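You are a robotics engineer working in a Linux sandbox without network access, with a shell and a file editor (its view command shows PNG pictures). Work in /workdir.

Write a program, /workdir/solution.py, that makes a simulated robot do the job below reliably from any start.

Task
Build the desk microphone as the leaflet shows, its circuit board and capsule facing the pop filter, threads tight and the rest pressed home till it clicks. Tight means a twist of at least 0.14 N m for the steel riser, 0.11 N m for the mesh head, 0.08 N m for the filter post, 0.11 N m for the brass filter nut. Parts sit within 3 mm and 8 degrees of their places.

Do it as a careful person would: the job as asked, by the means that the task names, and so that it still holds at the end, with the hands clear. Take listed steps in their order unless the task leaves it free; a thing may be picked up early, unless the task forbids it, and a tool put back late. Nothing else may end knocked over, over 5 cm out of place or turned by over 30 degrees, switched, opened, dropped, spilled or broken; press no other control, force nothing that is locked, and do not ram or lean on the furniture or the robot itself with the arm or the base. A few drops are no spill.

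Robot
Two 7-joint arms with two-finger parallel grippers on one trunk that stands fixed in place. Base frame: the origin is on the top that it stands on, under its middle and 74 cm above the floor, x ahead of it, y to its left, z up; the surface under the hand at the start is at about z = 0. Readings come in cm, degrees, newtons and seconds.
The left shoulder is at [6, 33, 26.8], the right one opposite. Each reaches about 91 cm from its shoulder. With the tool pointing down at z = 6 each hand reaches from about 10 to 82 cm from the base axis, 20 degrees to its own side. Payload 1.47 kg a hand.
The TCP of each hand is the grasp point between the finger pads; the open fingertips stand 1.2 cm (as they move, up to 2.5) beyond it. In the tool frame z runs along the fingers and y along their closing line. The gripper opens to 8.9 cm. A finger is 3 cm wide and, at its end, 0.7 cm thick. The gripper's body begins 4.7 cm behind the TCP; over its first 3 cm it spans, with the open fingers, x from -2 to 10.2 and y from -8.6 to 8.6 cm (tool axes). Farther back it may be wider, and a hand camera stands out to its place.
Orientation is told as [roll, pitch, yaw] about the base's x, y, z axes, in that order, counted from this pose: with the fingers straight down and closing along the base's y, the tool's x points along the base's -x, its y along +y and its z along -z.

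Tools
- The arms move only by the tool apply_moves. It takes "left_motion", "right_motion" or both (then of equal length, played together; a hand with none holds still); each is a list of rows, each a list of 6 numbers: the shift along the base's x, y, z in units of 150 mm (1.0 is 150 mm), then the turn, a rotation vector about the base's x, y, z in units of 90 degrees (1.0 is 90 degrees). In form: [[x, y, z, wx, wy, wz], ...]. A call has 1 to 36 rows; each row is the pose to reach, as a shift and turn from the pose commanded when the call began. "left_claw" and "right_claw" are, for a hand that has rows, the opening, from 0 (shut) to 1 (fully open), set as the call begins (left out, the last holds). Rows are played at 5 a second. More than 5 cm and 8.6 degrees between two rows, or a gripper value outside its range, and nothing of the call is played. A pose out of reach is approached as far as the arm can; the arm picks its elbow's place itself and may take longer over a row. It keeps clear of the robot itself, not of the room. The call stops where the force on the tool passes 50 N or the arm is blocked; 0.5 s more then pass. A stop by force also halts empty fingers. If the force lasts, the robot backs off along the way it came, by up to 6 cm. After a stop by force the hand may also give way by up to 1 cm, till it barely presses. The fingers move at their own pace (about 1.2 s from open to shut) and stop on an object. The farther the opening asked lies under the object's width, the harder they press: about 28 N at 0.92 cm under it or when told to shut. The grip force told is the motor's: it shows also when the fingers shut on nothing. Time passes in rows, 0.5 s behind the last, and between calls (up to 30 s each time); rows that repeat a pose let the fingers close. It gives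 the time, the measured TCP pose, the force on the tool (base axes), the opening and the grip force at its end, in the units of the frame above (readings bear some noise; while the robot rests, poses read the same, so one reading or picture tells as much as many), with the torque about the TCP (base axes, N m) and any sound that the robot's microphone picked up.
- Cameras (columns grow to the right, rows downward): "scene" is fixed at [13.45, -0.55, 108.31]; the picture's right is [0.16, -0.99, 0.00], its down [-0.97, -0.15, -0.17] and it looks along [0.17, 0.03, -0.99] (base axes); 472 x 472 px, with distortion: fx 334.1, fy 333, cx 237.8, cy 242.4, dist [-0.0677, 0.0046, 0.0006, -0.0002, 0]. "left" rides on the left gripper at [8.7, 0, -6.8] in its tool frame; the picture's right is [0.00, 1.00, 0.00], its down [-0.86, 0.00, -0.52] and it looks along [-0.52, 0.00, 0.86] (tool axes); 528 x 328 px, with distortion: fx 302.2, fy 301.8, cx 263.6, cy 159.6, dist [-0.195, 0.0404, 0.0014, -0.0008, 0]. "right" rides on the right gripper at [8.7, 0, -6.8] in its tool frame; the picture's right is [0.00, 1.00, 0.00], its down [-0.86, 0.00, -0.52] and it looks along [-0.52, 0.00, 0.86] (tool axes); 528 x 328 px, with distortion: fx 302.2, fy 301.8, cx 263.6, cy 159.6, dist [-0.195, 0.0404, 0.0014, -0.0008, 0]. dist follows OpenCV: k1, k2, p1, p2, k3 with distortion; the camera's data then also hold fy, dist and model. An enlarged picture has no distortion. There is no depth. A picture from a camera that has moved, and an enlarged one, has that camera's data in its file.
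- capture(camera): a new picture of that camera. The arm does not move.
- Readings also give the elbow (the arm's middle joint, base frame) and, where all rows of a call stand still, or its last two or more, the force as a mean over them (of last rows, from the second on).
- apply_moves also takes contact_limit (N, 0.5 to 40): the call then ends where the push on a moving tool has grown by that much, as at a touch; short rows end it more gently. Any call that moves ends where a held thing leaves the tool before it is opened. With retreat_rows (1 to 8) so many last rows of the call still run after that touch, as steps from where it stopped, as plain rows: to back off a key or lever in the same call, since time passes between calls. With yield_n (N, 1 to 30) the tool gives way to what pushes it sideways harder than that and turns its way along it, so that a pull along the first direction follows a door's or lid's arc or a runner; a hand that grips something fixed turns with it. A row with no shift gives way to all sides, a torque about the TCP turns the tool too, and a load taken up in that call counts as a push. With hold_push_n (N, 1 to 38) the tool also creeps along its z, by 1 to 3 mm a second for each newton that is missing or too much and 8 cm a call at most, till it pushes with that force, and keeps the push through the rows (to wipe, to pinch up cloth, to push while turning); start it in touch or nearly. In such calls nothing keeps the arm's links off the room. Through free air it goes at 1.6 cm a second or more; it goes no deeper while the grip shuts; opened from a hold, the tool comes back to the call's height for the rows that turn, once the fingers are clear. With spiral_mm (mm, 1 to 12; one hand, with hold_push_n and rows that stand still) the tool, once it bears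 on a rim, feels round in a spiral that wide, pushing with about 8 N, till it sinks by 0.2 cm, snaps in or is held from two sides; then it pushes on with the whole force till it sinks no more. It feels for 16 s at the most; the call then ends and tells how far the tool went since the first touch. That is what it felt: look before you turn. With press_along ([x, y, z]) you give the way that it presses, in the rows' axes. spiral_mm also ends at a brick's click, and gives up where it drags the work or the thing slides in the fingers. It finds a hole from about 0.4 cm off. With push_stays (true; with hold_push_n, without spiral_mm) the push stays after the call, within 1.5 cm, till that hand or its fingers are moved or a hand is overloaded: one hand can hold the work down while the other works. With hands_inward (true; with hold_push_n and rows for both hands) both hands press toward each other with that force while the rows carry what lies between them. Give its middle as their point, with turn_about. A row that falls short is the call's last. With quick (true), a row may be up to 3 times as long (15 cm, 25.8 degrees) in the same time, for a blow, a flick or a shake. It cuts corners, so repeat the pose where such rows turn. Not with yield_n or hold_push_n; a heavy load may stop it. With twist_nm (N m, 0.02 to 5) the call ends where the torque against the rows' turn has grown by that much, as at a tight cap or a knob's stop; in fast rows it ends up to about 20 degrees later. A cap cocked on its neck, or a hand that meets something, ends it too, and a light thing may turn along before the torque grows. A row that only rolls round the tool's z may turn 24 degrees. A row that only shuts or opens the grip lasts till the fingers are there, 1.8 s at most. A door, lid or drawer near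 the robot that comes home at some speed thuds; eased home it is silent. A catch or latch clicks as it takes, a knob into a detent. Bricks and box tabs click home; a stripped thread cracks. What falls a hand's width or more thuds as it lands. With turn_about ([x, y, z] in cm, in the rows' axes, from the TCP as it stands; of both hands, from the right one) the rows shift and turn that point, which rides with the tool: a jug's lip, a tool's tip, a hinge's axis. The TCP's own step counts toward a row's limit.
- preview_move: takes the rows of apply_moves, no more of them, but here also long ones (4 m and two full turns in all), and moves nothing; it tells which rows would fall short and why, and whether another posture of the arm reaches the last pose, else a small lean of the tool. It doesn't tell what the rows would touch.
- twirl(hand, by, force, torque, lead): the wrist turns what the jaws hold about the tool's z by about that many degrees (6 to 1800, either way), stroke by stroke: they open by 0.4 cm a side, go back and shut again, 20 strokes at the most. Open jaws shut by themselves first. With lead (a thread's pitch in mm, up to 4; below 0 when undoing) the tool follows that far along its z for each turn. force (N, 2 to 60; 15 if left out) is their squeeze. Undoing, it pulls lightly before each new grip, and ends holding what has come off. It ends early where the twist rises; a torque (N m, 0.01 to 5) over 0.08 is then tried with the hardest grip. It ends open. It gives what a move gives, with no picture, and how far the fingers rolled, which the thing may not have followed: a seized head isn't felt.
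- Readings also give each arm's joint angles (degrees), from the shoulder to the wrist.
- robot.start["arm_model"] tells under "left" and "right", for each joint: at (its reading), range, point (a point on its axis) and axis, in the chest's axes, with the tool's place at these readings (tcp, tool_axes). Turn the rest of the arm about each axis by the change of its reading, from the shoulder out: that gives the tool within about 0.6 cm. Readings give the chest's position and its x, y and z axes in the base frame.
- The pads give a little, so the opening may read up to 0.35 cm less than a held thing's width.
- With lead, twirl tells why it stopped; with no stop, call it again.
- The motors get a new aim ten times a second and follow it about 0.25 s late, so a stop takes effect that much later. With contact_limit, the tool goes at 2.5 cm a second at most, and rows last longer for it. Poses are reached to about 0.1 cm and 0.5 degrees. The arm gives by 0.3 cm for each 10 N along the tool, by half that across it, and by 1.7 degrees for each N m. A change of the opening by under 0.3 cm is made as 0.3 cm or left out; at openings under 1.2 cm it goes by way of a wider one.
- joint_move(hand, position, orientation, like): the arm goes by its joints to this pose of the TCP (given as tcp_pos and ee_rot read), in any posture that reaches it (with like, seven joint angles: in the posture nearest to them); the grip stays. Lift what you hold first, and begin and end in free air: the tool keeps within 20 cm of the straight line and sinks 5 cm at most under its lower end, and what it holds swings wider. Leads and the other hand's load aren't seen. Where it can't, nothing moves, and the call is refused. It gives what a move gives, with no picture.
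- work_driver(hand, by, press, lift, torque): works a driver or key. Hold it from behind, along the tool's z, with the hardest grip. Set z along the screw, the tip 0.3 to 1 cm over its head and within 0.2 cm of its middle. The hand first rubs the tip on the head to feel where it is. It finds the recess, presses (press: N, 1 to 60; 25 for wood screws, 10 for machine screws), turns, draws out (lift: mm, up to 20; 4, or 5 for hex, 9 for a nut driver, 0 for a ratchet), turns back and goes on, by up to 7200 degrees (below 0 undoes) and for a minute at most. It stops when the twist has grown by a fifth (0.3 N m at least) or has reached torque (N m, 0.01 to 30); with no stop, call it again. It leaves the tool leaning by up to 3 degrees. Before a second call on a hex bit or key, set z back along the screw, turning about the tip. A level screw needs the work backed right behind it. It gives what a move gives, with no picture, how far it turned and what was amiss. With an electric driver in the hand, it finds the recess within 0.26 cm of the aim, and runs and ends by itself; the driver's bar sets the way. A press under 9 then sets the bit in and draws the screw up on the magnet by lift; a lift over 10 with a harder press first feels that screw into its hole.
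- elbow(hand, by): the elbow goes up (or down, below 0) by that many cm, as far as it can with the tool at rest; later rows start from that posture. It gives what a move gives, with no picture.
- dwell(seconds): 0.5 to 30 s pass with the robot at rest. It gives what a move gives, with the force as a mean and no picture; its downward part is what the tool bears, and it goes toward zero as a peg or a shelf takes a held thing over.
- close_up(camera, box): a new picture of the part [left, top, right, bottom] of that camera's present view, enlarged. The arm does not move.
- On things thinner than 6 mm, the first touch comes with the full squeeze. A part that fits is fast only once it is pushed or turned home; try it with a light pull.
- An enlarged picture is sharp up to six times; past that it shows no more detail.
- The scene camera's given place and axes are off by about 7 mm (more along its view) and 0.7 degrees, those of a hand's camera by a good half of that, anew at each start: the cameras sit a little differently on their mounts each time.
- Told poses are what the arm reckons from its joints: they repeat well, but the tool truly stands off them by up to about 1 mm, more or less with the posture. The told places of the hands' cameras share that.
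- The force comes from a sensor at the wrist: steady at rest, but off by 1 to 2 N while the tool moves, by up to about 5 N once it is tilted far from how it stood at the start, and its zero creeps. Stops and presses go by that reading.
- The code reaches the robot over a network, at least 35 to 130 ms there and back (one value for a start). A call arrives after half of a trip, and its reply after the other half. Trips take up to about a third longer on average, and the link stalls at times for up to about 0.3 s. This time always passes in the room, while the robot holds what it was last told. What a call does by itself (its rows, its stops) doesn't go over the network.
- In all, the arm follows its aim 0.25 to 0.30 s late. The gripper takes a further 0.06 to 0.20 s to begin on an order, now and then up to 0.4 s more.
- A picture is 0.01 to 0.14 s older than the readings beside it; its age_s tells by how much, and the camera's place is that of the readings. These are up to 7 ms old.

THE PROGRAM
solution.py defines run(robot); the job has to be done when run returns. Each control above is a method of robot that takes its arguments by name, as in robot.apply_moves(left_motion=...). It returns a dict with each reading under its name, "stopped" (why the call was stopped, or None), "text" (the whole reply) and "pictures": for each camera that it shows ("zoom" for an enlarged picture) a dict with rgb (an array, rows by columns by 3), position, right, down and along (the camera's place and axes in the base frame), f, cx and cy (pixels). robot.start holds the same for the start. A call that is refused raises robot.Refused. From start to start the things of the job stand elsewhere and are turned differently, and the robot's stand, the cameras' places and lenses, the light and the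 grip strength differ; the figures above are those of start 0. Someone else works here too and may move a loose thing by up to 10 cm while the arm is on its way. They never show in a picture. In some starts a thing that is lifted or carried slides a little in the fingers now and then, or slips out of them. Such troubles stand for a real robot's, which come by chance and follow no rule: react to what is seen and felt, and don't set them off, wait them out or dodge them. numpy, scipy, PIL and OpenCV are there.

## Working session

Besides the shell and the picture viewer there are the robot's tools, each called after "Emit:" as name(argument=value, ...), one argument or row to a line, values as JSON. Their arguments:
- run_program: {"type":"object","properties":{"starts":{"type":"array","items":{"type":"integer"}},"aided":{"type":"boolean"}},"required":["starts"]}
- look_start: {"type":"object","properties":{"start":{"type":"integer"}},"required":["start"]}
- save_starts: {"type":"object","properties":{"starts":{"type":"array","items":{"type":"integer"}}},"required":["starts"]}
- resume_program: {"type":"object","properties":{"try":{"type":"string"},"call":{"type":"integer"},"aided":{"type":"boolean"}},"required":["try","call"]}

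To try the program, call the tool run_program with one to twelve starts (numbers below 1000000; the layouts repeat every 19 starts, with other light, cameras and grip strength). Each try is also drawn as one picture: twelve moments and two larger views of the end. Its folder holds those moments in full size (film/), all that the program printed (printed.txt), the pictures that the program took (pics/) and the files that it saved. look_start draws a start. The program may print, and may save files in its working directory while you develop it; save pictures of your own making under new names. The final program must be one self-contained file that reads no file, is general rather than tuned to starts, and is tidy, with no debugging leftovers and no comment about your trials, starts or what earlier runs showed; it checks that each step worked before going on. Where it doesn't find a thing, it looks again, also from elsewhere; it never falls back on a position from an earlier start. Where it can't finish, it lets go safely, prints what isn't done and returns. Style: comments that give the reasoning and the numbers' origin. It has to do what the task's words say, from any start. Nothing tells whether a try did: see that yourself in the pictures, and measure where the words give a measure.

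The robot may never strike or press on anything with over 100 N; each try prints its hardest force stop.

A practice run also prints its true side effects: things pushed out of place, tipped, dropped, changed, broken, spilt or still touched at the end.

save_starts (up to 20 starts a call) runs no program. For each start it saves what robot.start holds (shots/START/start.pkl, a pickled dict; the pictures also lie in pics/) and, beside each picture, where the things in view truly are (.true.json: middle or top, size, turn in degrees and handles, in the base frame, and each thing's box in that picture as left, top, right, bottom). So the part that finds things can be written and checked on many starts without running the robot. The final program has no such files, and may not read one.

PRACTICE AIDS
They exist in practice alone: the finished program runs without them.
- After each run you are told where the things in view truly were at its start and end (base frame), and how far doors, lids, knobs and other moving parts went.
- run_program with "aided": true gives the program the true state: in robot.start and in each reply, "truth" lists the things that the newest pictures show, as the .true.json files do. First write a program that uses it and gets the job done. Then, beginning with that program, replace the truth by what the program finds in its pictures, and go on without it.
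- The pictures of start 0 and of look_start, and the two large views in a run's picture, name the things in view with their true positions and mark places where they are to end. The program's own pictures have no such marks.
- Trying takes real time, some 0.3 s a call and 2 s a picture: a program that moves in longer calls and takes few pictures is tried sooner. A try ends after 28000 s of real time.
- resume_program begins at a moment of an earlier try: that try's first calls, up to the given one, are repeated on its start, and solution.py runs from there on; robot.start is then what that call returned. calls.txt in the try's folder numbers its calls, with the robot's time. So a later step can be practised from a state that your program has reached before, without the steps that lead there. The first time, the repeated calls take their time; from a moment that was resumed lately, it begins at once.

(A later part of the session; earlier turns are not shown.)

View /tmp/m.png

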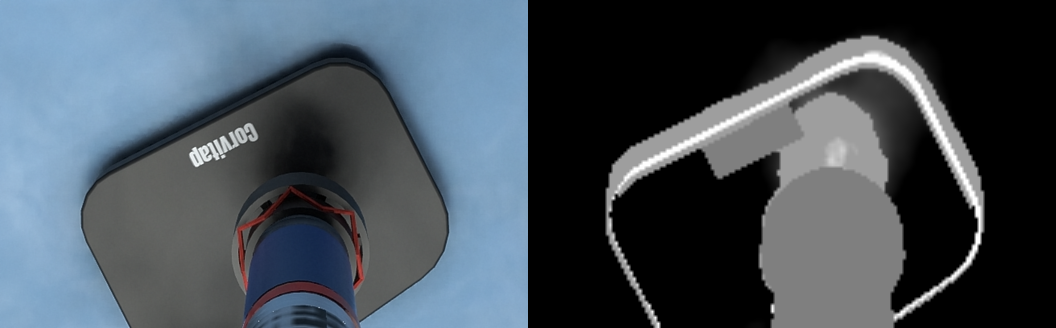

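Emit:
run_program(
  starts=[38,39,40,41,42,43,44,45,46,47,48,49],
  aided=true,
)

```text
start 38: the program ran to its end; ended at 727 s after 291 calls; force stops 0; side effects: none; picture: runs/047_start38/film.png
truly, at the start (base frame, cm): cast microphone foot middle [40.1, 6.7, 1.4], turned 8.0 degrees; circuit board middle [22.9, 11.4, 2.0], turned -117.0 degrees; blue body sleeve middle [34.0, 32.1, 2.5], turned -63.0 degrees; red trim ring middle [11.4, -12.9, 0.3], turned 95.0 degrees; pop filter middle [39.6, -26.0, 3.9], turned 148.0 degrees; steel riser middle [20.9, 6.2, 1.1], turned 6.0 degrees; shock mount middle [35.5, 41.6, 1.3], turned 99.0 degrees; microphone frame middle [18.6, -2.4, 2.0], turned 58.0 degrees; copper capsule deck middle [27.2, -18.5, 1.4], turned -92.0 degrees; gold capsule middle [52.7, -20.6, 0.7], turned -24.0 degrees; mesh head middle [49.5, -9.1, 2.1], turned 176.0 degrees; filter post middle [57.5, -6.2, 7.2], turned -81.0 degrees; brass filter nut middle [35.0, -5.5, 0.7], turned -67.0 degrees; leaflet middle [65.6, 23.6, 13.3], turned -84.0 degrees
truly, at the end (base frame, cm): cast microphone foot middle [40.1, 6.7, 1.4], turned 8.0 degrees; circuit board middle [19.9, 15.0, 2.0], turned 63.0 degrees; blue body sleeve middle [34.0, 32.1, 2.5], turned -63.0 degrees; red trim ring middle [11.4, -12.9, 0.3], turned 95.0 degrees; pop filter middle [39.6, -26.0, 3.9], turned 148.0 degrees; steel riser middle [38.3, 5.4, 4.1], turned -165.0 degrees; shock mount middle [38.4, 5.5, 7.0], turned 107.0 degrees; microphone frame middle [19.8, -3.0, 3.3], turned -1.0 degrees; copper capsule deck middle [27.2, -18.5, 1.4], turned -92.0 degrees; gold capsule middle [52.7, -20.6, 0.7], turned -24.0 degrees; mesh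 head middle [37.9, 45.0, 2.8], turned -87.0 degrees; filter post middle [43.9, -45.0, 7.2], turned -21.0 degrees; brass filter nut middle [31.9, -9.1, 0.7], turned 53.0 degrees
truly, parts that move: solder station heat knob turns from 0 (shut) to 270 (open) degrees: 0 at the start, 0 to 0 on the way, 0 at the end

start 39: the program ran to its end; ended at 1071 s after 586 calls; force stops 0; side effects: none; picture: runs/047_start39/film.png
truly, at the start (base frame, cm): cast microphone foot middle [42.6, 23.4, 1.4], turned 80.0 degrees; circuit board middle [40.4, 47.5, 2.0], turned 36.0 degrees; blue body sleeve middle [26.0, 57.3, 2.5], turned -3.0 degrees; red trim ring middle [53.2, 6.7, 0.3], turned -71.0 degrees; pop filter middle [43.4, 9.1, 3.9], turned 101.0 degrees; steel riser middle [48.3, 51.7, 1.1], turned 106.0 degrees; shock mount middle [30.0, 39.7, 1.3], turned -138.0 degrees; microphone frame middle [30.7, 4.3, 2.0], turned 83.0 degrees; copper capsule deck middle [27.4, 26.4, 1.4], turned 99.0 degrees; gold capsule middle [20.3, -5.8, 0.7], turned -163.0 degrees; mesh head middle [46.2, -14.7, 2.1], turned 142.0 degrees; filter post middle [36.9, -0.2, 7.2], turned -83.0 degrees; brass filter nut middle [23.2, -17.3, 0.7], turned 99.0 degrees; leaflet middle [67.8, 33.6, 13.3], turned -88.0 degrees; parts bin middle [66.0, 75.0, 6.3], turned -93.0 degrees
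truly, at the end (base frame, cm): cast microphone foot middle [42.6, 23.4, 1.4], turned 80.0 degrees; blue body sleeve middle [43.3, 21.4, 11.8], turned 148.0 degrees; red trim ring middle [43.2, 21.3, 14.9], turned 9.0 degrees; pop filter middle [19.9, 9.0, 3.9], turned 101.0 degrees; steel riser middle [43.3, 21.3, 4.1], turned 154.0 degrees; shock mount middle [43.3, 21.3, 6.9], turned -21.0 degrees; microphone frame middle [43.3, 21.3, 10.6], turned 80.0 degrees; copper capsule deck middle [43.3, 21.3, 15.3], turned 179.0 degrees; gold capsule middle [43.3, 21.3, 17.8], turned -99.0 degrees; mesh head middle [34.5, 2.3, 3.2], turned 81.0 degrees; filter post middle [36.9, -0.2, 7.2], turned -83.0 degrees; brass filter nut middle [23.2, -17.3, 0.7], turned 99.0 degrees
truly, parts that move: solder station heat knob turns from 0 (shut) to 270 (open) degrees: 0 at the start, 0 to 0 on the way, 0 at the end

start 40: the program ran to its end; ended at 897 s after 466 calls; force stops 0; side effects: none; picture: runs/047_start40/film.png
truly, at the start (base frame, cm): cast microphone foot middle [19.1, -13.2, 1.4], turned 15.0 degrees; circuit board middle [28.6, 7.8, 2.0], turned -63.0 degrees; blue body sleeve middle [33.1, 20.6, 2.5], turned 120.0 degrees; red trim ring middle [38.9, -48.4, 0.3], turned -51.0 degrees; pop filter middle [39.3, -0.6, 3.9], turned -100.0 degrees; steel riser middle [20.8, 4.4, 1.1], turned -44.0 degrees; shock mount middle [31.4, 30.9, 1.3], turned 39.0 degrees; microphone frame middle [43.4, -11.9, 2.0], turned -126.0 degrees; copper capsule deck middle [52.6, -7.0, 1.4], turned -47.0 degrees; gold capsule middle [22.7, -31.8, 0.7], turned 10.0 degrees; mesh head middle [34.4, -23.4, 2.1], turned -49.0 degrees; filter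 post middle [45.3, -20.3, 7.2], turned -53.0 degrees; brass filter nut middle [33.0, -13.7, 0.7], turned -132.0 degrees; solder station heat knob middle [58.0, -54.1, 2.8], turned to 0.0 degrees (shut 0.0, open 270.0); leaflet middle [60.5, 20.1, 13.3], turned -86.0 degrees; solder station middle [65.2, -60.2, 6.8], turned -100.0 degrees
truly, at the end (base frame, cm): cast microphone foot middle [19.1, -13.2, 1.4], turned 15.0 degrees; circuit board middle [28.6, 7.8, 2.0], turned -63.0 degrees; blue body sleeve middle [33.1, 20.6, 2.5], turned 120.0 degrees; red trim ring middle [37.9, -44.9, 0.3], turned 103.0 degrees; pop filter middle [39.3, -0.6, 3.9], turned -100.0 degrees; steel riser middle [43.9, -33.1, 2.5], turned -102.0 degrees; shock mount middle [31.4, 30.9, 1.3], turned 39.0 degrees; microphone frame middle [44.0, -17.9, 3.3], turned 81.0 degrees; copper capsule deck middle [52.6, -7.0, 1.4], turned -47.0 degrees; gold capsule middle [31.9, -32.9, 1.9], turned -70.0 degrees; mesh head middle [55.9, -35.9, 2.1], turned 161.0 degrees; filter post middle [55.9, -24.1, 7.2], turned -153.0 degrees; brass filter nut middle [19.8, 12.1, 0.7], turned 9.0 degrees
truly, parts that move: solder station heat knob turns from 0 (shut) to 270 (open) degrees: 0 at the start, 0 to 0 on the way, 0 at the end

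start 41: the program ran to its end; ended at 1136 s after 572 calls; force stops 0; side effects: none; picture: runs/047_start41/film.png
truly, at the start (base frame, cm): cast microphone foot middle [36.4, 3.0, 1.4], turned 11.0 degrees; circuit board middle [46.6, 22.0, 2.0], turned 3.0 degrees; blue body sleeve middle [40.7, 40.5, 2.5], turned 154.0 degrees; red trim ring middle [8.7, -5.5, 0.3], turned 137.0 degrees; pop filter middle [38.7, -19.4, 3.9], turned 115.0 degrees; steel riser middle [18.8, 11.3, 1.1], turned 11.0 degrees; shock mount middle [34.9, 29.5, 1.3], turned -44.0 degrees; microphone frame middle [20.8, -2.8, 2.0], turned 64.0 degrees; copper capsule deck middle [53.5, -4.2, 1.4], turned 50.0 degrees; gold capsule middle [39.6, -27.6, 0.7], turned 169.0 degrees; mesh head middle [61.8, -4.2, 2.1], turned 28.0 degrees; filter post middle [45.3, -9.3, 7.2], turned -94.0 degrees; brass filter nut middle [29.3, -10.9, 0.7], turned -114.0 degrees; leaflet middle [63.3, 29.1, 13.3], turned -96.0 degrees; solder station heat knob middle [63.0, -44.1, 2.8], turned to 0.0 degrees (shut 0.0, open 270.0); solder station middle [70.2, -50.2, 6.8], turned -100.0 degrees
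truly, at the end (base frame, cm): cast microphone foot middle [36.4, 3.0, 1.4], turned 11.0 degrees; circuit board middle [46.6, 22.0, 2.0], turned 3.0 degrees; blue body sleeve middle [40.7, 40.5, 2.5], turned 154.0 degrees; red trim ring middle [8.7, -5.5, 0.3], turned 137.0 degrees; pop filter middle [38.7, -19.4, 3.9], turned 115.0 degrees; shock mount middle [34.7, 1.7, 6.9], turned -33.0 degrees; microphone frame middle [34.7, 1.6, 10.7], turned -179.0 degrees; copper capsule deck middle [53.5, -4.2, 1.4], turned 50.0 degrees; gold capsule middle [39.6, -27.6, 0.7], turned 169.0 degrees; mesh head middle [61.8, -4.2, 2.1], turned 28.0 degrees; filter post middle [56.1, -24.0, 7.2], turned -15.0 degrees; brass filter nut middle [29.3, -10.9, 0.7], turned -114.0 degrees
truly, parts that move: solder station heat knob turns from 0 (shut) to 270 (open) degrees: 0 at the start, 0 to 0 on the way, 0 at the end

start 42: the program ran to its end; ended at 1431 s after 850 calls; force stops 0; side effects: dm head on the floor; dm frame was dropped, not set down; dm deck was dropped, not set down; dm sleeve was dropped, not set down; picture: runs/047_start42/film.png
truly, at the start (base frame, cm): cast microphone foot middle [20.1, -3.8, 1.4], turned 119.0 degrees; circuit board middle [33.1, 5.0, 2.0], turned 164.0 degrees; blue body sleeve middle [38.3, 27.9, 2.5], turned 168.0 degrees; red trim ring middle [46.6, -23.3, 0.3], turned 134.0 degrees; steel riser middle [31.8, -27.8, 1.1], turned -71.0 degrees; shock mount middle [16.8, 23.9, 1.3], turned 42.0 degrees; microphone frame middle [39.9, -12.8, 2.0], turned 166.0 degrees; copper capsule deck middle [42.7, 10.4, 1.4], turned -59.0 degrees; gold capsule middle [54.8, -13.5, 0.7], turned 15.0 degrees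; filter post middle [38.6, -20.9, 7.2], turned -59.0 degrees; brass filter nut middle [33.5, -18.9, 0.7], turned 89.0 degrees; leaflet middle [64.5, 14.1, 13.3], turned -101.0 degrees; solder station heat knob middle [63.0, -54.1, 2.8], turned to 0.0 degrees (shut 0.0, open 270.0); solder station middle [70.2, -60.2, 6.8], turned -100.0 degrees
truly, at the end (base frame, cm): cast microphone foot middle [20.1, -3.9, 1.4], turned 119.0 degrees; blue body sleeve middle [21.8, -5.0, 11.8], turned -159.0 degrees; red trim ring middle [21.8, -5.1, 14.9], turned -107.0 degrees; pop filter middle [25.1, -37.6, 3.9], turned 0.0 degrees; steel riser middle [21.9, -5.0, 4.1], turned 156.0 degrees; shock mount middle [21.9, -5.0, 6.9], turned 161.0 degrees; microphone frame middle [21.9, -5.0, 10.6], turned -61.0 degrees; copper capsule deck middle [21.9, -5.0, 15.3], turned -10.0 degrees; gold capsule middle [21.9, -5.0, 17.8], turned 119.0 degrees; mesh head middle [-21.6, 11.5, -71.2], turned -87.0 degrees; filter post middle [38.6, -20.9, 7.2], turned -59.0 degrees; brass filter nut middle [33.5, -18.9, 0.7], turned 89.0 degrees
truly, parts that move: solder station heat knob turns from 0 (shut) to 270 (open) degrees: 0 at the start, 0 to 0 on the way, 0 at the end

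start 43: the program ran to its end; ended at 1095 s after 592 calls; force stops 0; side effects: none; picture: runs/047_start43/film.png
truly, at the start (base frame, cm): cast microphone foot middle [34.8, -1.1, 1.4], turned -88.0 degrees; circuit board middle [34.1, 21.0, 2.0], turned -62.0 degrees; blue body sleeve middle [21.2, 2.8, 2.5], turned 126.0 degrees; red trim ring middle [47.8, -2.2, 0.3], turned 153.0 degrees; pop filter middle [55.9, -16.3, 3.9], turned 141.0 degrees; steel riser middle [28.8, -14.8, 1.1], turned 154.0 degrees; shock mount middle [33.8, 31.0, 1.3], turned 74.0 degrees; microphone frame middle [44.3, -14.8, 2.0], turned 107.0 degrees; copper capsule deck middle [29.1, -36.4, 1.4], turned 9.0 degrees; gold capsule middle [42.5, -28.5, 0.7], turned -38.0 degrees; mesh head middle [56.2, -28.4, 2.1], turned -153.0 degrees; filter post middle [47.8, -22.1, 7.2], turned -103.0 degrees; brass filter nut middle [30.2, -24.7, 0.7], turned 72.0 degrees; leaflet middle [65.2, 18.3, 13.3], turned -96.0 degrees; solder station heat knob middle [63.0, -54.1, 2.8], turned to 0.0 degrees (shut 0.0, open 270.0)
truly, at the end (base frame, cm): cast microphone foot middle [34.8, -1.1, 1.4], turned -87.0 degrees; blue body sleeve middle [33.7, 0.8, 11.8], turned 39.0 degrees; red trim ring middle [33.7, 0.8, 14.9], turned 65.0 degrees; pop filter middle [41.9, 0.7, 5.1], turned -76.0 degrees; steel riser middle [33.7, 0.8, 4.1], turned 145.0 degrees; shock mount middle [33.7, 0.8, 6.9], turned 36.0 degrees; microphone frame middle [33.7, 0.8, 10.6], turned 92.0 degrees; copper capsule deck middle [33.7, 0.8, 15.3], turned -83.0 degrees; mesh head middle [33.7, 0.8, 18.2], turned 110.0 degrees; filter post middle [43.9, -44.8, 7.2], turned 136.0 degrees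; brass filter nut middle [30.2, -24.7, 0.7], turned 72.0 degrees
truly, parts that move: solder station heat knob turns from 0 (shut) to 270 (open) degrees: 0 at the start, 0 to 0 on the way, 0 at the end

start 44: the program ran to its end; ended at 825 s after 453 calls; force stops 0; side effects: none; picture: runs/047_start44/film.png
truly, at the start (base frame, cm): cast microphone foot middle [18.4, 7.6, 1.4], turned -161.0 degrees; circuit board middle [24.2, 21.8, 2.0], turned 67.0 degrees; blue body sleeve middle [28.7, 30.6, 2.5], turned 63.0 degrees; red trim ring middle [46.9, -9.2, 0.3], turned 116.0 degrees; pop filter middle [43.1, -39.6, 3.9], turned 118.0 degrees; steel riser middle [39.1, 9.4, 1.1], turned -175.0 degrees; shock mount middle [39.0, 22.3, 1.3], turned -25.0 degrees; microphone frame middle [9.8, -13.9, 2.0], turned -14.0 degrees; copper capsule deck middle [19.4, -8.5, 1.4], turned -56.0 degrees; gold capsule middle [37.4, -19.2, 0.7], turned -87.0 degrees; mesh head middle [35.9, -7.0, 2.1], turned 104.0 degrees; filter post middle [30.1, -14.9, 7.2], turned -100.0 degrees; brass filter nut middle [26.1, -40.5, 0.7], turned 115.0 degrees; solder station heat knob middle [53.0, -49.1, 2.8], turned to 0.0 degrees (shut 0.0, open 270.0); solder station middle [60.2, -55.2, 6.8], turned -100.0 degrees; leaflet middle [57.3, 23.0, 13.3], turned -88.0 degrees
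truly, at the end (base frame, cm): cast microphone foot middle [18.4, 7.6, 1.4], turned -161.0 degrees; circuit board middle [21.4, 14.1, 3.6], turned -148.0 degrees; blue body sleeve middle [35.0, 29.9, 2.5], turned -36.0 degrees; red trim ring middle [46.9, -9.2, 0.3], turned 116.0 degrees; pop filter middle [43.1, -39.6, 3.9], turned 118.0 degrees; steel riser middle [19.8, 9.1, 4.1], turned -174.0 degrees; shock mount middle [19.8, 9.1, 6.9], turned 179.0 degrees; microphone frame middle [19.8, 9.1, 10.6], turned 17.0 degrees; copper capsule deck middle [20.1, -15.0, 1.4], turned 43.0 degrees; gold capsule middle [37.4, -19.2, 0.7], turned -76.0 degrees; mesh head middle [34.8, -2.8, 2.8], turned -35.0 degrees; filter post middle [53.0, -23.8, 7.2], turned 138.0 degrees; brass filter nut middle [26.1, -40.5, 0.7], turned 115.0 degrees
truly, parts that move: solder station heat knob turns from 0 (shut) to 270 (open) degrees: 0 at the start, 0 to 0 on the way, 0 at the end

start 45: the program ran to its end; ended at 577 s after 330 calls; force stops 0; side effects: none; picture: runs/047_start45/film.png
truly, at the start (base frame, cm): cast microphone foot middle [29.0, 16.2, 1.4], turned -24.0 degrees; circuit board middle [44.8, 26.9, 2.0], turned 104.0 degrees; blue body sleeve middle [24.4, 30.3, 2.5], turned 93.0 degrees; red trim ring middle [30.5, -15.1, 0.3], turned -19.0 degrees; pop filter middle [28.9, -4.7, 3.9], turned 111.0 degrees; steel riser middle [26.0, 45.9, 1.1], turned -91.0 degrees; shock mount middle [46.4, 36.7, 1.3], turned -135.0 degrees; microphone frame middle [35.0, 32.7, 2.0], turned -127.0 degrees; copper capsule deck middle [49.7, 16.4, 1.4], turned 107.0 degrees; gold capsule middle [40.3, -19.2, 0.7], turned -40.0 degrees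; mesh head middle [48.8, -7.1, 2.1], turned 121.0 degrees; filter post middle [56.3, -2.3, 7.2], turned -53.0 degrees; brass filter nut middle [30.2, -29.3, 0.7], turned -127.0 degrees; leaflet middle [66.1, 28.5, 13.3], turned -94.0 degrees; solder station heat knob middle [63.0, -39.1, 2.8], turned to 0.0 degrees (shut 0.0, open 270.0); solder station middle [70.2, -45.2, 6.8], turned -100.0 degrees
truly, at the end (base frame, cm): cast microphone foot middle [29.0, 16.2, 1.4], turned -24.0 degrees; circuit board middle [44.8, 26.9, 2.0], turned 104.0 degrees; blue body sleeve middle [24.4, 30.3, 2.5], turned 93.0 degrees; red trim ring middle [30.5, -15.1, 0.3], turned -19.0 degrees; pop filter middle [28.9, -4.7, 3.9], turned 111.0 degrees; steel riser middle [26.8, 16.0, 4.1], turned 89.0 degrees; shock mount middle [45.3, 39.3, 1.3], turned 67.0 degrees; microphone frame middle [35.0, 32.7, 2.0], turned -127.0 degrees; copper capsule deck middle [49.7, 16.4, 1.4], turned 107.0 degrees; gold capsule middle [40.3, -19.2, 0.7], turned -40.0 degrees; mesh head middle [48.8, -7.1, 2.1], turned 121.0 degrees; filter post middle [56.3, -2.3, 7.2], turned -53.0 degrees; brass filter nut middle [30.2, -29.3, 0.7], turned -127.0 degrees
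truly, parts that move: solder station heat knob turns from 0 (shut) to 270 (open) degrees: 0 at the start, 0 to 0 on the way, 0 at the end

start 46: the program ran to its end; ended at 1491 s after 738 calls; force stops 0; side effects: none; picture: runs/047_start46/film.png
truly, at the start (base frame, cm): cast microphone foot middle [36.5, 10.7, 1.4], turned -107.0 degrees; circuit board middle [50.3, 44.7, 2.0], turned 59.0 degrees; blue body sleeve middle [35.1, 25.7, 2.5], turned -94.0 degrees; red trim ring middle [25.1, 26.5, 0.3], turned 70.0 degrees; pop filter middle [61.4, -11.4, 3.9], turned -34.0 degrees; steel riser middle [45.2, 37.8, 1.1], turned 2.0 degrees; shock mount middle [49.3, 53.7, 1.3], turned 77.0 degrees; microphone frame middle [43.3, 29.1, 2.0], turned 177.0 degrees; copper capsule deck middle [49.8, 4.5, 1.4], turned -177.0 degrees; gold capsule middle [53.7, -19.7, 0.7], turned 62.0 degrees; mesh head middle [34.8, -2.7, 2.1], turned -2.0 degrees; filter post middle [51.2, -1.6, 7.2], turned -67.0 degrees; brass filter nut middle [24.3, 6.1, 0.7], turned 103.0 degrees; leaflet middle [67.3, 30.7, 13.3], turned -88.0 degrees; solder station heat knob middle [63.0, -34.1, 2.8], turned to 0.0 degrees (shut 0.0, open 270.0)
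truly, at the end (base frame, cm): cast microphone foot middle [36.1, 11.0, 1.4], turned -105.0 degrees; circuit board middle [35.7, 13.2, 11.8], turned -105.0 degrees; blue body sleeve middle [35.4, 18.4, 4.1], turned 73.0 degrees; red trim ring middle [37.8, -9.0, 0.3], turned -70.0 degrees; pop filter middle [61.4, -11.4, 3.9], turned -34.0 degrees; steel riser middle [35.7, 13.1, 4.1], turned -88.0 degrees; shock mount middle [35.7, 13.1, 6.9], turned -28.0 degrees; microphone frame middle [35.7, 13.1, 10.6], turned -105.0 degrees; copper capsule deck middle [31.9, 44.9, 1.4], turned 143.0 degrees; gold capsule middle [53.7, -19.7, 0.7], turned 62.0 degrees; mesh head middle [24.5, -13.4, 2.0], turned -88.0 degrees; filter post middle [40.9, 36.0, 7.2], turned 80.0 degrees; brass filter nut middle [20.0, -3.1, 0.7], turned 162.0 degrees
truly, parts that move: solder station heat knob turns from 0 (shut) to 270 (open) degrees: 0 at the start, 0 to 0 on the way, 0 at the end

start 47: the program ran to its end; ended at 966 s after 475 calls; force stops 0; side effects: none; picture: runs/047_start47/film.png
truly, at the start (base frame, cm): cast microphone foot middle [17.3, -13.1, 1.4], turned -12.0 degrees; circuit board middle [32.5, 8.3, 2.0], turned -14.0 degrees; blue body sleeve middle [44.7, 40.3, 2.5], turned 61.0 degrees; red trim ring middle [21.7, -26.6, 0.3], turned -137.0 degrees; pop filter middle [24.4, -34.9, 3.9], turned -74.0 degrees; steel riser middle [45.6, -14.3, 1.1], turned 86.0 degrees; shock mount middle [18.6, 14.7, 1.3], turned 78.0 degrees; copper capsule deck middle [11.4, -25.3, 1.4], turned 85.0 degrees; gold capsule middle [44.5, -32.2, 0.7], turned -129.0 degrees; mesh head middle [27.5, -46.9, 2.1], turned -44.0 degrees;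 filter post middle [41.9, -24.8, 7.2], turned -74.0 degrees; brass filter nut middle [30.5, -18.2, 0.7], turned -62.0 degrees; leaflet middle [63.2, 10.6, 13.3], turned -90.0 degrees; solder station heat knob middle [58.0, -54.1, 2.8], turned to 0.0 degrees (shut 0.0, open 270.0); solder station middle [65.2, -60.2, 6.8], turned -100.0 degrees
truly, at the end (base frame, cm): cast microphone foot middle [17.3, -13.1, 1.4], turned -12.0 degrees; circuit board middle [32.5, 8.3, 2.0], turned -14.0 degrees; blue body sleeve middle [44.7, 40.3, 2.5], turned 61.0 degrees; red trim ring middle [34.9, 33.1, 0.3], turned 136.0 degrees; pop filter middle [31.9, -29.9, 3.9], turned 14.0 degrees; steel riser middle [56.0, -35.7, 2.5], turned -130.0 degrees; shock mount middle [18.6, 14.7, 1.3], turned 78.0 degrees; microphone frame middle [38.3, -2.7, 1.9], turned 43.0 degrees; copper capsule deck middle [32.0, 21.1, 1.4], turned 105.0 degrees; gold capsule middle [43.9, -32.9, 1.9], turned -110.0 degrees; mesh head middle [27.5, -46.9, 2.1], turned -44.0 degrees; filter post middle [44.0, -17.8, 7.2], turned 149.0 degrees; brass filter nut middle [43.9, 9.2, 0.7], turned 58.0 degrees
truly, parts that move: solder station heat knob turns from 0 (shut) to 270 (open) degrees: 0 at the start, 0 to 0 on the way, 0 at the end

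start 48: the program ran to its end; ended at 995 s after 433 calls; force stops 0; side effects: none; picture: runs/047_start48/film.png
truly, at the start (base frame, cm): cast microphone foot middle [28.2, 2.2, 1.4], turned -106.0 degrees; circuit board middle [33.9, 36.4, 2.0], turned -161.0 degrees; blue body sleeve middle [27.7, 43.7, 2.5], turned -161.0 degrees; red trim ring middle [17.5, -43.0, 0.3], turned 28.0 degrees; pop filter middle [49.8, -2.5, 3.9], turned -164.0 degrees; steel riser middle [15.7, 25.8, 1.1], turned -159.0 degrees; shock mount middle [38.8, 20.3, 1.3], turned 71.0 degrees; microphone frame middle [24.0, 19.7, 2.0], turned -57.0 degrees; copper capsule deck middle [25.7, -32.0, 1.4], turned -88.0 degrees; gold capsule middle [43.0, -35.9, 0.7], turned -169.0 degrees; mesh head middle [14.5, -11.0, 2.1], turned 86.0 degrees; filter post middle [39.0, -14.7, 7.2], turned -80.0 degrees; brass filter nut middle [29.2, -25.1, 0.7], turned -172.0 degrees; leaflet middle [61.5, 28.3, 13.3], turned -91.0 degrees; solder station heat knob middle [58.0, -49.1, 2.8], turned to 0.0 degrees (shut 0.0, open 270.0)
truly, at the end (base frame, cm): cast microphone foot middle [28.2, 2.2, 1.4], turned -106.0 degrees; circuit board middle [33.9, 36.4, 2.0], turned -161.0 degrees; blue body sleeve middle [27.7, 43.7, 2.5], turned -161.0 degrees; red trim ring middle [17.5, -43.0, 0.3], turned 28.0 degrees; pop filter middle [49.9, -6.0, 3.9], turned -24.0 degrees; steel riser middle [27.8, 4.3, 4.1], turned 127.0 degrees; shock mount middle [27.8, 4.3, 7.0], turned -37.0 degrees; microphone frame middle [37.9, 23.9, 3.3], turned -112.0 degrees; copper capsule deck middle [25.7, -32.0, 1.4], turned -88.0 degrees; gold capsule middle [43.0, -35.9, 0.7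], turned -169.0 degrees; mesh head middle [40.9, -18.1, 2.8], turned 105.0 degrees; filter post middle [56.0, -24.2, 7.2], turned 1.0 degrees; brass filter nut middle [29.2, -25.1, 0.7], turned -172.0 degrees
truly, parts that move: solder station heat knob turns from 0 (shut) to 270 (open) degrees: 0 at the start, 0 to 0 on the way, 0 at the end

start 49: the program ran to its end; ended at 467 s after 225 calls; force stops 0; side effects: none; picture: runs/047_start49/film.png
truly, at the start (base frame, cm): cast microphone foot middle [17.1, 9.2, 1.4], turned 160.0 degrees; circuit board middle [44.0, 16.5, 2.0], turned -58.0 degrees; blue body sleeve middle [39.5, 32.4, 2.5], turned -42.0 degrees; red trim ring middle [36.6, -8.8, 0.3], turned 145.0 degrees; pop filter middle [10.4, -20.5, 3.9], turned -160.0 degrees; steel riser middle [31.6, 26.8, 1.1], turned -151.0 degrees; shock mount middle [21.5, -9.5, 1.3], turned 135.0 degrees; microphone frame middle [47.3, 5.3, 2.0], turned 74.0 degrees; copper capsule deck middle [34.5, 0.6, 1.4], turned -24.0 degrees; gold capsule middle [36.4, -33.1, 0.7], turned 172.0 degrees; mesh head middle [55.9, -16.0, 2.1], turned -14.0 degrees; filter post middle [42.8, -16.6, 7.2], turned -124.0 degrees; brass filter nut middle [29.8, -20.0, 0.7], turned 11.0 degrees; leaflet middle [67.2, 14.4, 13.3], turned -89.0 degrees; solder station heat knob middle [63.0, -54.1, 2.8], turned to 0.0 degrees (shut 0.0, open 270.0)
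truly, at the end (base frame, cm): cast microphone foot middle [17.1, 9.2, 1.4], turned 160.0 degrees; circuit board middle [44.0, 16.5, 2.0], turned -58.0 degrees; blue body sleeve middle [39.5, 32.4, 2.5], turned -42.0 degrees; red trim ring middle [36.6, -8.8, 0.3], turned 145.0 degrees; pop filter middle [10.4, -20.5, 3.9], turned -160.0 degrees; steel riser middle [19.2, 9.4, 4.1], turned 106.0 degrees; shock mount middle [19.2, 9.4, 7.0], turned -66.0 degrees; microphone frame middle [47.3, 5.3, 2.0], turned 74.0 degrees; copper capsule deck middle [19.9, -11.9, 1.4], turned 75.0 degrees; gold capsule middle [36.4, -33.1, 0.7], turned 172.0 degrees; mesh head middle [55.9, -16.0, 2.1], turned -14.0 degrees; filter post middle [42.8, -16.6, 7.2], turned -124.0 degrees; brass filter nut middle [29.8, -20.0, 0.7], turned 11.0 degrees
truly, parts that move: solder station heat knob turns from 0 (shut) to 270 (open) degrees: 0 at the start, 0 to 0 on the way, 0 at the end
```

```bash
cd /workdir && for d in runs/047_start*; do echo "== $d"; grep -h "DROP\|LANDED\|Not done\|CRASH\|Error\|END\|Setback" $d/log.txt | grep -v "slipped out" | cut -c1-170 | awk '{k=$0; sub(/^\[[0-9]+ [0-9]+s\]/,"",k); if(k!=p) print; p=k}' | head -40; done
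```

```text
== runs/047_start38
[156 267s] DROP mount row 20 of 25 foot frame [ 0.  0. 14.]
[166 279s] LANDED mount [38.4, 5.5, 7.0] tilt 0 foot frame [0. 0. 7.] belief [-0.45  0.09 -4.36] tilt 180.0/0
[243 538s] ## Setback: the head has been moved.
[288 690s] ## Not done: there is no way to take the mount.
[291 727s] END real 2192 s cpu 731 s 58 views
== runs/047_start39
[58 100s] ## Setback: the riser lies otherwise than it seemed.
[171 316s] DROP mount row 11 of 33 foot frame [13.8 14.   5.3]
[181 330s] LANDED mount [31.4, 37.7, 1.3] tilt 0 foot frame [14.  14.5  1.3] belief [ 0.16  0.04 -0.06] tilt 0.0/0
[229 408s] ## Setback: the jaws missed the frame.
[269 479s] DROP frame row 12 of 34 foot frame [-12.3  12.    7.3]
[279 494s] LANDED frame [28.8, 10.8, 3.3] tilt 0 foot frame [-12.9  12.4   3.3] belief [0.01 0.07 0.  ] tilt 0.0/0 yaw -0.2
[357 620s] DROP sleeve row 24 of 34 foot frame [11.8  8.3 23.4]
[368 634s] LANDED sleeve [36.2, 37.2, 2.5] tilt 0 foot frame [14.4  9.7  2.5] belief [ 0.11 -0.01 -0.  ] tilt 0.0/0
[444 767s] DROP capsule row 31 of 35 foot frame [-30.9  18.5   6.5]
[454 782s] LANDED capsule [20.1, -5.8, 1.9] tilt 0 foot frame [-30.8  18.1   1.9] belief [0.15 0.02 0.01] tilt 0.0/0 yaw 0.1
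[555 960s] DROP head row 18 of 47 foot frame [-19.9   4.6  23. ]
[565 972s] LANDED head [34.5, 2.3, 3.2] tilt 18 foot frame [-20.3   5.3   3.2] belief [-0.17  0.46 -0.45] tilt 180.0/18
[583 1034s] ## Not done: there is no way to take the head.
[586 1071s] END real 1662 s cpu 278 s 129 views
== runs/047_start40
[91 99s] ## Setback: the mount has been moved.
[103 116s] DROP riser row 9 of 34 foot frame [ 8.3 16.9  9.2]
[114 131s] LANDED riser [15.2, 8.7, 1.1] tilt 90 foot frame [ 3.8 23.2  1.1] belief [ 0.05 -0.01  0.  ] tilt 90.0/90
[121 143s] ## Setback: the deck has been moved.
[209 323s] DROP riser row 12 of 27 foot frame [ 20.9 -24.4   6.8]
[220 336s] LANDED riser [44.0, -33.1, 2.5] tilt 0 foot frame [ 20.8 -24.7   2.5] belief [ 0.49  0.19 -0.  ] tilt 0.0/0
[256 421s] DROP post row 17 of 25 foot frame [ 33.5 -17.8  11.7]
[269 435s] LANDED post [53.7, -23.1, 7.2] tilt 0 foot frame [ 32.8 -17.5   7.2] belief [ 0.17  0.57 -0.  ] tilt 0.0/0
[282 471s] DROP post row 18 of 25 foot frame [ 34.8 -18.5  11.7]
[293 485s] LANDED post [55.6, -23.8, 7.2] tilt 0 foot frame [ 34.4 -18.7   7.2] belief [ 0.18  0.58 -0.  ] tilt 0.0/0
[343 610s] ## Setback: the mount has been moved.
[372 684s] ## Setback: the ring has been moved.
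[433 829s] DROP ring row 14 of 25 foot frame [ 12.2 -35.8   4.8]
[443 842s] LANDED ring [38.4, -46.5, 0.3] tilt 0 foot frame [ 11.9 -36.2   0.3] belief [ 0.55  0.35 -0.  ] tilt 0.0/0
[463 890s] ## Not done: the riser could not be built in.
[466 896s] END real 1618 s cpu 319 s 144 views
== runs/047_start41
[58 93s] DROP riser row 7 of 48 foot frame [-13.2  12.7   9.3]
[68 112s] LANDED riser [8.5, 2.6, 1.1] tilt 90 foot frame [-25.6   5.9   1.1] belief [-0.02  0.11  0.  ] tilt 90.0/90
[105 187s] DROP riser row 28 of 40 foot frame [-11.6  16.1  10. ]
[115 207s] LANDED riser [29.5, 20.6, 1.1] tilt 90 foot frame [-1.5 19.6  1.1] belief [ 0.03  0.06 -0.  ] tilt 90.0/90
[253 462s] DROP frame row 9 of 40 foot frame [-14.2  -1.5  10.4]
[263 477s] LANDED frame [22.6, 9.4, 1.9] tilt 90 foot frame [-10.4   9.9   1.9] belief [-0.05 -0.05  0.05] tilt 90.0/90
[297 542s] DROP frame row 35 of 40 foot frame [-0.   0.  18.9]
[421 785s] LANDED frame [34.7, 1.6, 10.7] tilt 0 foot frame [-0.  -0.  10.7] belief [19.71  6.28 -8.75] tilt 90.0/0 yaw 84.4
[451 891s] ## Setback: the frame has been moved.
[571 1131s] ## Not done: the frame can't be found.
[572 1136s] END real 1590 s cpu 228 s 219 views
== runs/047_start42
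[61 107s] DROP frame row 21 of 35 foot frame [-38.6  -0.1  21. ]
[74 123s] LANDED frame [29.8, -29.4, 1.9] tilt 90 foot frame [-25.2   4.9   1.9] belief [-0.29 -0.04  0.05] tilt 90.0/90
[89 150s] DROP frame row 20 of 33 foot frame [-33.7   3.7   6.3]
[99 163s] LANDED frame [44.2, -30.3, 1.9] tilt 90 foot frame [-33.   -7.2   1.9] belief [ 0.09 -0.08  0.05] tilt 90.0/90
[177 313s] DROP riser row 15 of 34 foot frame [ -8.2 -15.3   9.2]
[187 328s] LANDED riser [36.5, -10.6, 1.1] tilt 90 foot frame [-12.  -10.    1.1] belief [-0.06  0.06 -0.  ] tilt 90.0/90
[199 346s] DROP riser row 7 of 13 foot frame [-12.6 -14.8   5.6]
[209 360s] LANDED riser [39.4, -8.9, 1.1] tilt 90 foot frame [-11.9 -13.4   1.1] belief [-0.11  0.01 -0.  ] tilt 90.0/90
[339 591s] ## Setback: the frame lies otherwise than it seemed.
[417 714s] DROP sleeve row 32 of 41 foot frame [ 2.9 -4.2 23.4]
[431 730s] LANDED sleeve [35.0, 7.4, 2.5] tilt 180 foot frame [  4.6 -17.5   2.5] belief [-0.13  0.15 -0.  ] tilt 0.0/180
[443 754s] DROP sleeve row 27 of 40 foot frame [  3.6 -14.   23.4]
[453 766s] LANDED sleeve [32.3, 4.9, 2.5] tilt 180 foot frame [  3.7 -13.9   2.5] belief [-0.02 -0.15  0.  ] tilt 0.0/180
[494 835s] DROP deck row 31 of 38 foot frame [ 0.7 -5.8 22.7]
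[504 847s] LANDED deck [31.3, 1.8, 1.3] tilt 148 foot frame [  1.5 -11.6   1.3] belief [-0.06 -0.11  0.  ] tilt 148.0/148
[516 863s] DROP deck row 13 of 19 foot frame [ -2.5 -20.7   5.8]
[526 876s] LANDED deck [40.5, 5.1, 1.3] tilt 148 foot frame [ -0.1 -21.2   1.3] belief [-0.05 -0.15  0.  ] tilt 148.0/148
[600 997s] DROP capsule row 8 of 23 foot frame [-21.1 -22.    8.8]
[610 1009s] LANDED capsule [52.7, -10.1, 0.7] tilt 99 foot frame [-19.3 -24.5   0.7] belief [-0.14 -0.03  0.04] tilt 98.9/99
[734 1227s] DROP head row 23 of 28 foot frame [-0.   0.  26.9]
[849 1426s] LANDED head [-21.6, 11.5, -71.2] tilt 0 foot frame [ 35.6  30.  -71.2] belief False
[849 1426s] ## Not done: the head can't be found.
[850 1431s] END real 1514 s cpu 146 s 227 views
== runs/047_start43
[85 142s] DROP riser row 13 of 19 foot frame [-0.   0.   9.8]
[96 161s] LANDED riser [32.1, -1.3, 4.1] tilt 0 foot frame [ 2.  -1.7  4.1] belief [ 22.6  -16.96  -3.  ] tilt 90.0/0
[124 239s] ## Setback: the filter has been moved.
[131 270s] ## Setback: the filter lies otherwise than it seemed.
[146 295s] DROP filter row 25 of 51 foot frame [-0.6  5.8  8.1]
[159 315s] LANDED filter [41.8, 0.6, 5.2] tilt 17 foot frame [0.4 8.1 5.2] belief [-0.27 -0.21 -1.34] tilt 0.0/17 yaw 2.1
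[579 1040s] DROP head row 27 of 30 foot frame [-0.  -0.  26.9]
[591 1059s] LANDED head [33.7, 0.8, 18.2] tilt 0 foot frame [-0.1  0.  18.2] belief [ -5.08  -3.01 -14.05] tilt 0.1/0
[591 1059s] ## Not done: there is no way to take the head.
[592 1095s] END real 1437 s cpu 200 s 127 views
== runs/047_start44
[86 142s] DROP riser row 5 of 19 foot frame [-16.5   5.6   6.5]
[96 155s] LANDED riser [38.0, 8.8, 2.5] tilt 0 foot frame [-17.    6.2   2.5] belief [-0.09 -0.02 -0.  ] tilt 0.0/0
[176 307s] ## Setback: the jaws missed the mount.
[256 465s] DROP frame row 31 of 40 foot frame [-5.2 -1.2 18.9]
[267 480s] LANDED frame [32.6, 20.5, 1.9] tilt 90 foot frame [-15.7  -6.6   1.9] belief [-0.11  0.07  0.05] tilt 90.0/90
[300 549s] ## Setback: the frame lies otherwise than it seemed.
[354 637s] DROP board row 46 of 54 foot frame [-1.6 -2.1 20.9]
[365 655s] LANDED board [21.4, 14.1, 3.6] tilt 0 foot frame [-3.1 -4.2  3.6] belief [-0.09  0.03 -0.2 ] tilt 0.0/0 yaw -0.5
[450 818s] ## Not done: there is no way to take the board.
[453 825s] END real 870 s cpu 85 s 98 views
== runs/047_start45
[172 299s] DROP mount row 15 of 21 foot frame [-0.  0. 14.]
[182 314s] LANDED mount [33.0, 26.0, 1.3] tilt 180 foot frame [ 1.6 11.6  1.3] belief [ 0.04  0.06 -0.05] tilt 180.0/180
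[329 574s] ## Not done: the mount can't be found.
[330 577s] END real 894 s cpu 135 s 142 views
== runs/047_start46
[59 95s] DROP nut row 10 of 19 foot frame [ 16.2 -10.2   5. ]
[69 111s] LANDED nut [25.5, 7.3, 0.7] tilt 0 foot frame [ 8.4 -8.5  0.7] belief [0.11 0.06 0.  ] tilt 0.0/0
[81 132s] DROP nut row 11 of 15 foot frame [ 20.  -10.8   5.2]
[92 152s] LANDED nut [19.9, -3.0, 0.7] tilt 0 foot frame [ 19.9 -10.9   0.7] belief [0.16 0.14 0.  ] tilt 0.0/0
[171 293s] DROP riser row 17 of 24 foot frame [-0.   0.  10.5]
[182 306s] LANDED riser [36.1, 12.8, 4.6] tilt 0 foot frame [0.  0.  4.6] belief [ 0.01  0.15 -0.7 ] tilt 0.0/0
[210 351s] ## Setback: the riser has fallen off its thread.
[230 383s] DROP riser row 29 of 37 foot frame [-23.9 -10.5  12.5]
[240 396s] LANDED riser [26.5, 39.9, 1.1] tilt 90 foot frame [-23.5 -15.8   1.1] belief [ 0.2   0.08 -0.  ] tilt 90.0/90
[252 413s] ## Setback: the jaws missed the riser.
[436 755s] DROP frame row 9 of 34 foot frame [26.3 -1.8 11.3]
[447 777s] LANDED frame [28.6, -20.9, 1.9] tilt 90 foot frame [34.7  2.   1.9] belief [0.21 0.11 0.05] tilt 90.0/90
[482 847s] DROP frame row 18 of 47 foot frame [23.5 -3.9 11.3]
[492 868s] LANDED frame [25.6, -9.1, 3.3] tilt 0 foot frame [24.  -3.9  3.3] belief [0.1  0.15 0.  ] tilt 0.0/0 yaw 0.6
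[575 1008s] DROP sleeve row 18 of 39 foot frame [-11.9  -3.7   6.5]
[585 1021s] LANDED sleeve [35.1, 26.1, 2.5] tilt 0 foot frame [-12.4  -3.9   2.5] belief [0.06 0.1  0.  ] tilt 0.0/0
[597 1045s] DROP sleeve row 31 of 39 foot frame [-2.5 -0.8 23.4]
[608 1058s] LANDED sleeve [35.4, 18.4, 4.1] tilt 0 foot frame [-5.1 -1.6  4.1] belief [ 0.15  0.05 -0.2 ] tilt 0.0/0
[620 1105s] DROP post row 10 of 26 foot frame [-2.2 11.7 11.4]
[630 1117s] LANDED post [47.9, 10.2, 7.2] tilt 0 foot frame [-0.4 12.6  7.2] belief [ 0.09 -0.03  0.  ] tilt 0.0/0
[642 1164s] DROP post row 8 of 20 foot frame [-8.1  8.2 11.4]
[652 1177s] LANDED post [46.3, 16.0, 7.2] tilt 0 foot frame [-5.6  9.6  7.2] belief [ 0.09 -0.08  0.  ] tilt 0.0/0
[735 1454s] ## Not done: there is no way to take the sleeve.
[738 1491s] END real 2435 s cpu 638 s 154 views
== runs/047_start47
[122 214s] DROP riser row 5 of 25 foot frame [42.2 -1.7  6.5]
[164 280s] LANDED riser [56.0, -23.9, 2.5] tilt 0 foot frame [42.  -1.5  2.5] belief [ 0.09 -0.12 -0.  ] tilt 0.0/0
[177 312s] DROP riser row 9 of 25 foot frame [42.2 -2.5  6.7]
[187 325s] LANDED riser [59.0, -22.8, 1.1] tilt 90 foot frame [44.7  0.2  1.1] belief [ 0.05 -0.11 -0.  ] tilt 90.0/90
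[222 379s] ## Setback: the jaws missed the riser.
[305 561s] DROP post row 13 of 22 foot frame [28.9 -0.1 11.6]
[315 573s] LANDED post [43.1, -20.4, 7.2] tilt 0 foot frame [28.7 -0.8  7.2] belief [ 0.04 -0.06  0.  ] tilt 0.0/0
[375 711s] DROP ring row 14 of 30 foot frame [16.8  9.8  8.3]
[386 732s] LANDED ring [32.1, -10.0, 0.3] tilt 0 foot frame [15.7  7.1  0.3] belief [ 0.04 -0.15 -0.  ] tilt 0.0/0
[421 824s] DROP filter row 10 of 33 foot frame [ 14.7 -17.4  12.2]
[431 837s] LANDED filter [31.3, -32.0, 3.9] tilt 0 foot frame [ 19.5 -14.6   3.9] belief [-0.05 -0.09 -0.04] tilt 0.0/0 yaw 0.0
[472 945s] ## Not done: there is no way to take the riser.
[475 966s] END real 1504 s cpu 265 s 118 views
== runs/047_start48
[50 83s] ## Setback: the right arm can't take the riser that way.
[55 98s] ## Setback: the left arm can't take the riser that way.
[129 229s] DROP riser row 18 of 26 foot frame [-5.7  0.1  9.3]
[143 250s] LANDED riser [30.5, 12.5, 2.5] tilt 0 foot frame [-8.6  0.4  2.5] belief [ 0.07 -0.04  0.  ] tilt 0.0/0
[152 263s] ## Setback: the riser isn't where it was.
[283 512s] DROP mount row 32 of 36 foot frame [-0.  0. 14.]
[293 527s] LANDED mount [27.8, 4.3, 7.0] tilt 0 foot frame [-0.  0.  7.] belief [-0.97  0.09 -4.35] tilt 180.0/0
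[329 657s] DROP frame row 15 of 41 foot frame [-24.   -4.7  15.3]
[339 671s] LANDED frame [41.9, 18.3, 3.3] tilt 0 foot frame [-17.4   9.7   3.3] belief [-0.07  0.1   0.  ] tilt 0.0/0 yaw -0.4
[353 724s] DROP frame row 11 of 33 foot frame [-18.6   8.    7.4]
[363 736s] LANDED frame [41.0, 19.7, 3.3] tilt 0 foot frame [-18.5   8.5   3.3] belief [ 0.1 -0.   0. ] tilt 0.0/0 yaw -0.4
[430 956s] ## Not done: there is no way to take the mount.
[433 995s] END real 2463 s cpu 821 s 113 views
== runs/047_start49
[80 129s] DROP riser row 21 of 37 foot frame [-13.    7.3  21.5]
[90 142s] LANDED riser [30.9, -4.2, 2.5] tilt 0 foot frame [-15.7   8.9   2.5] belief [ 0.09 -0.12 -0.  ] tilt 0.0/0
[165 290s] ## Setback: the hand met something on its way to the mount.
[174 305s] ## Setback: the mount has been moved.
[190 339s] DROP mount row 38 of 43 foot frame [-0.  0. 14.]
[202 359s] LANDED mount [19.2, 9.4, 7.0] tilt 0 foot frame [-0.   0.1  7. ] belief [-0.33 -0.77 -4.35] tilt 180.0/0
[222 430s] ## Not done: there is no way to take the mount.
[225 467s] END real 1593 s cpu 386 s 53 views
```

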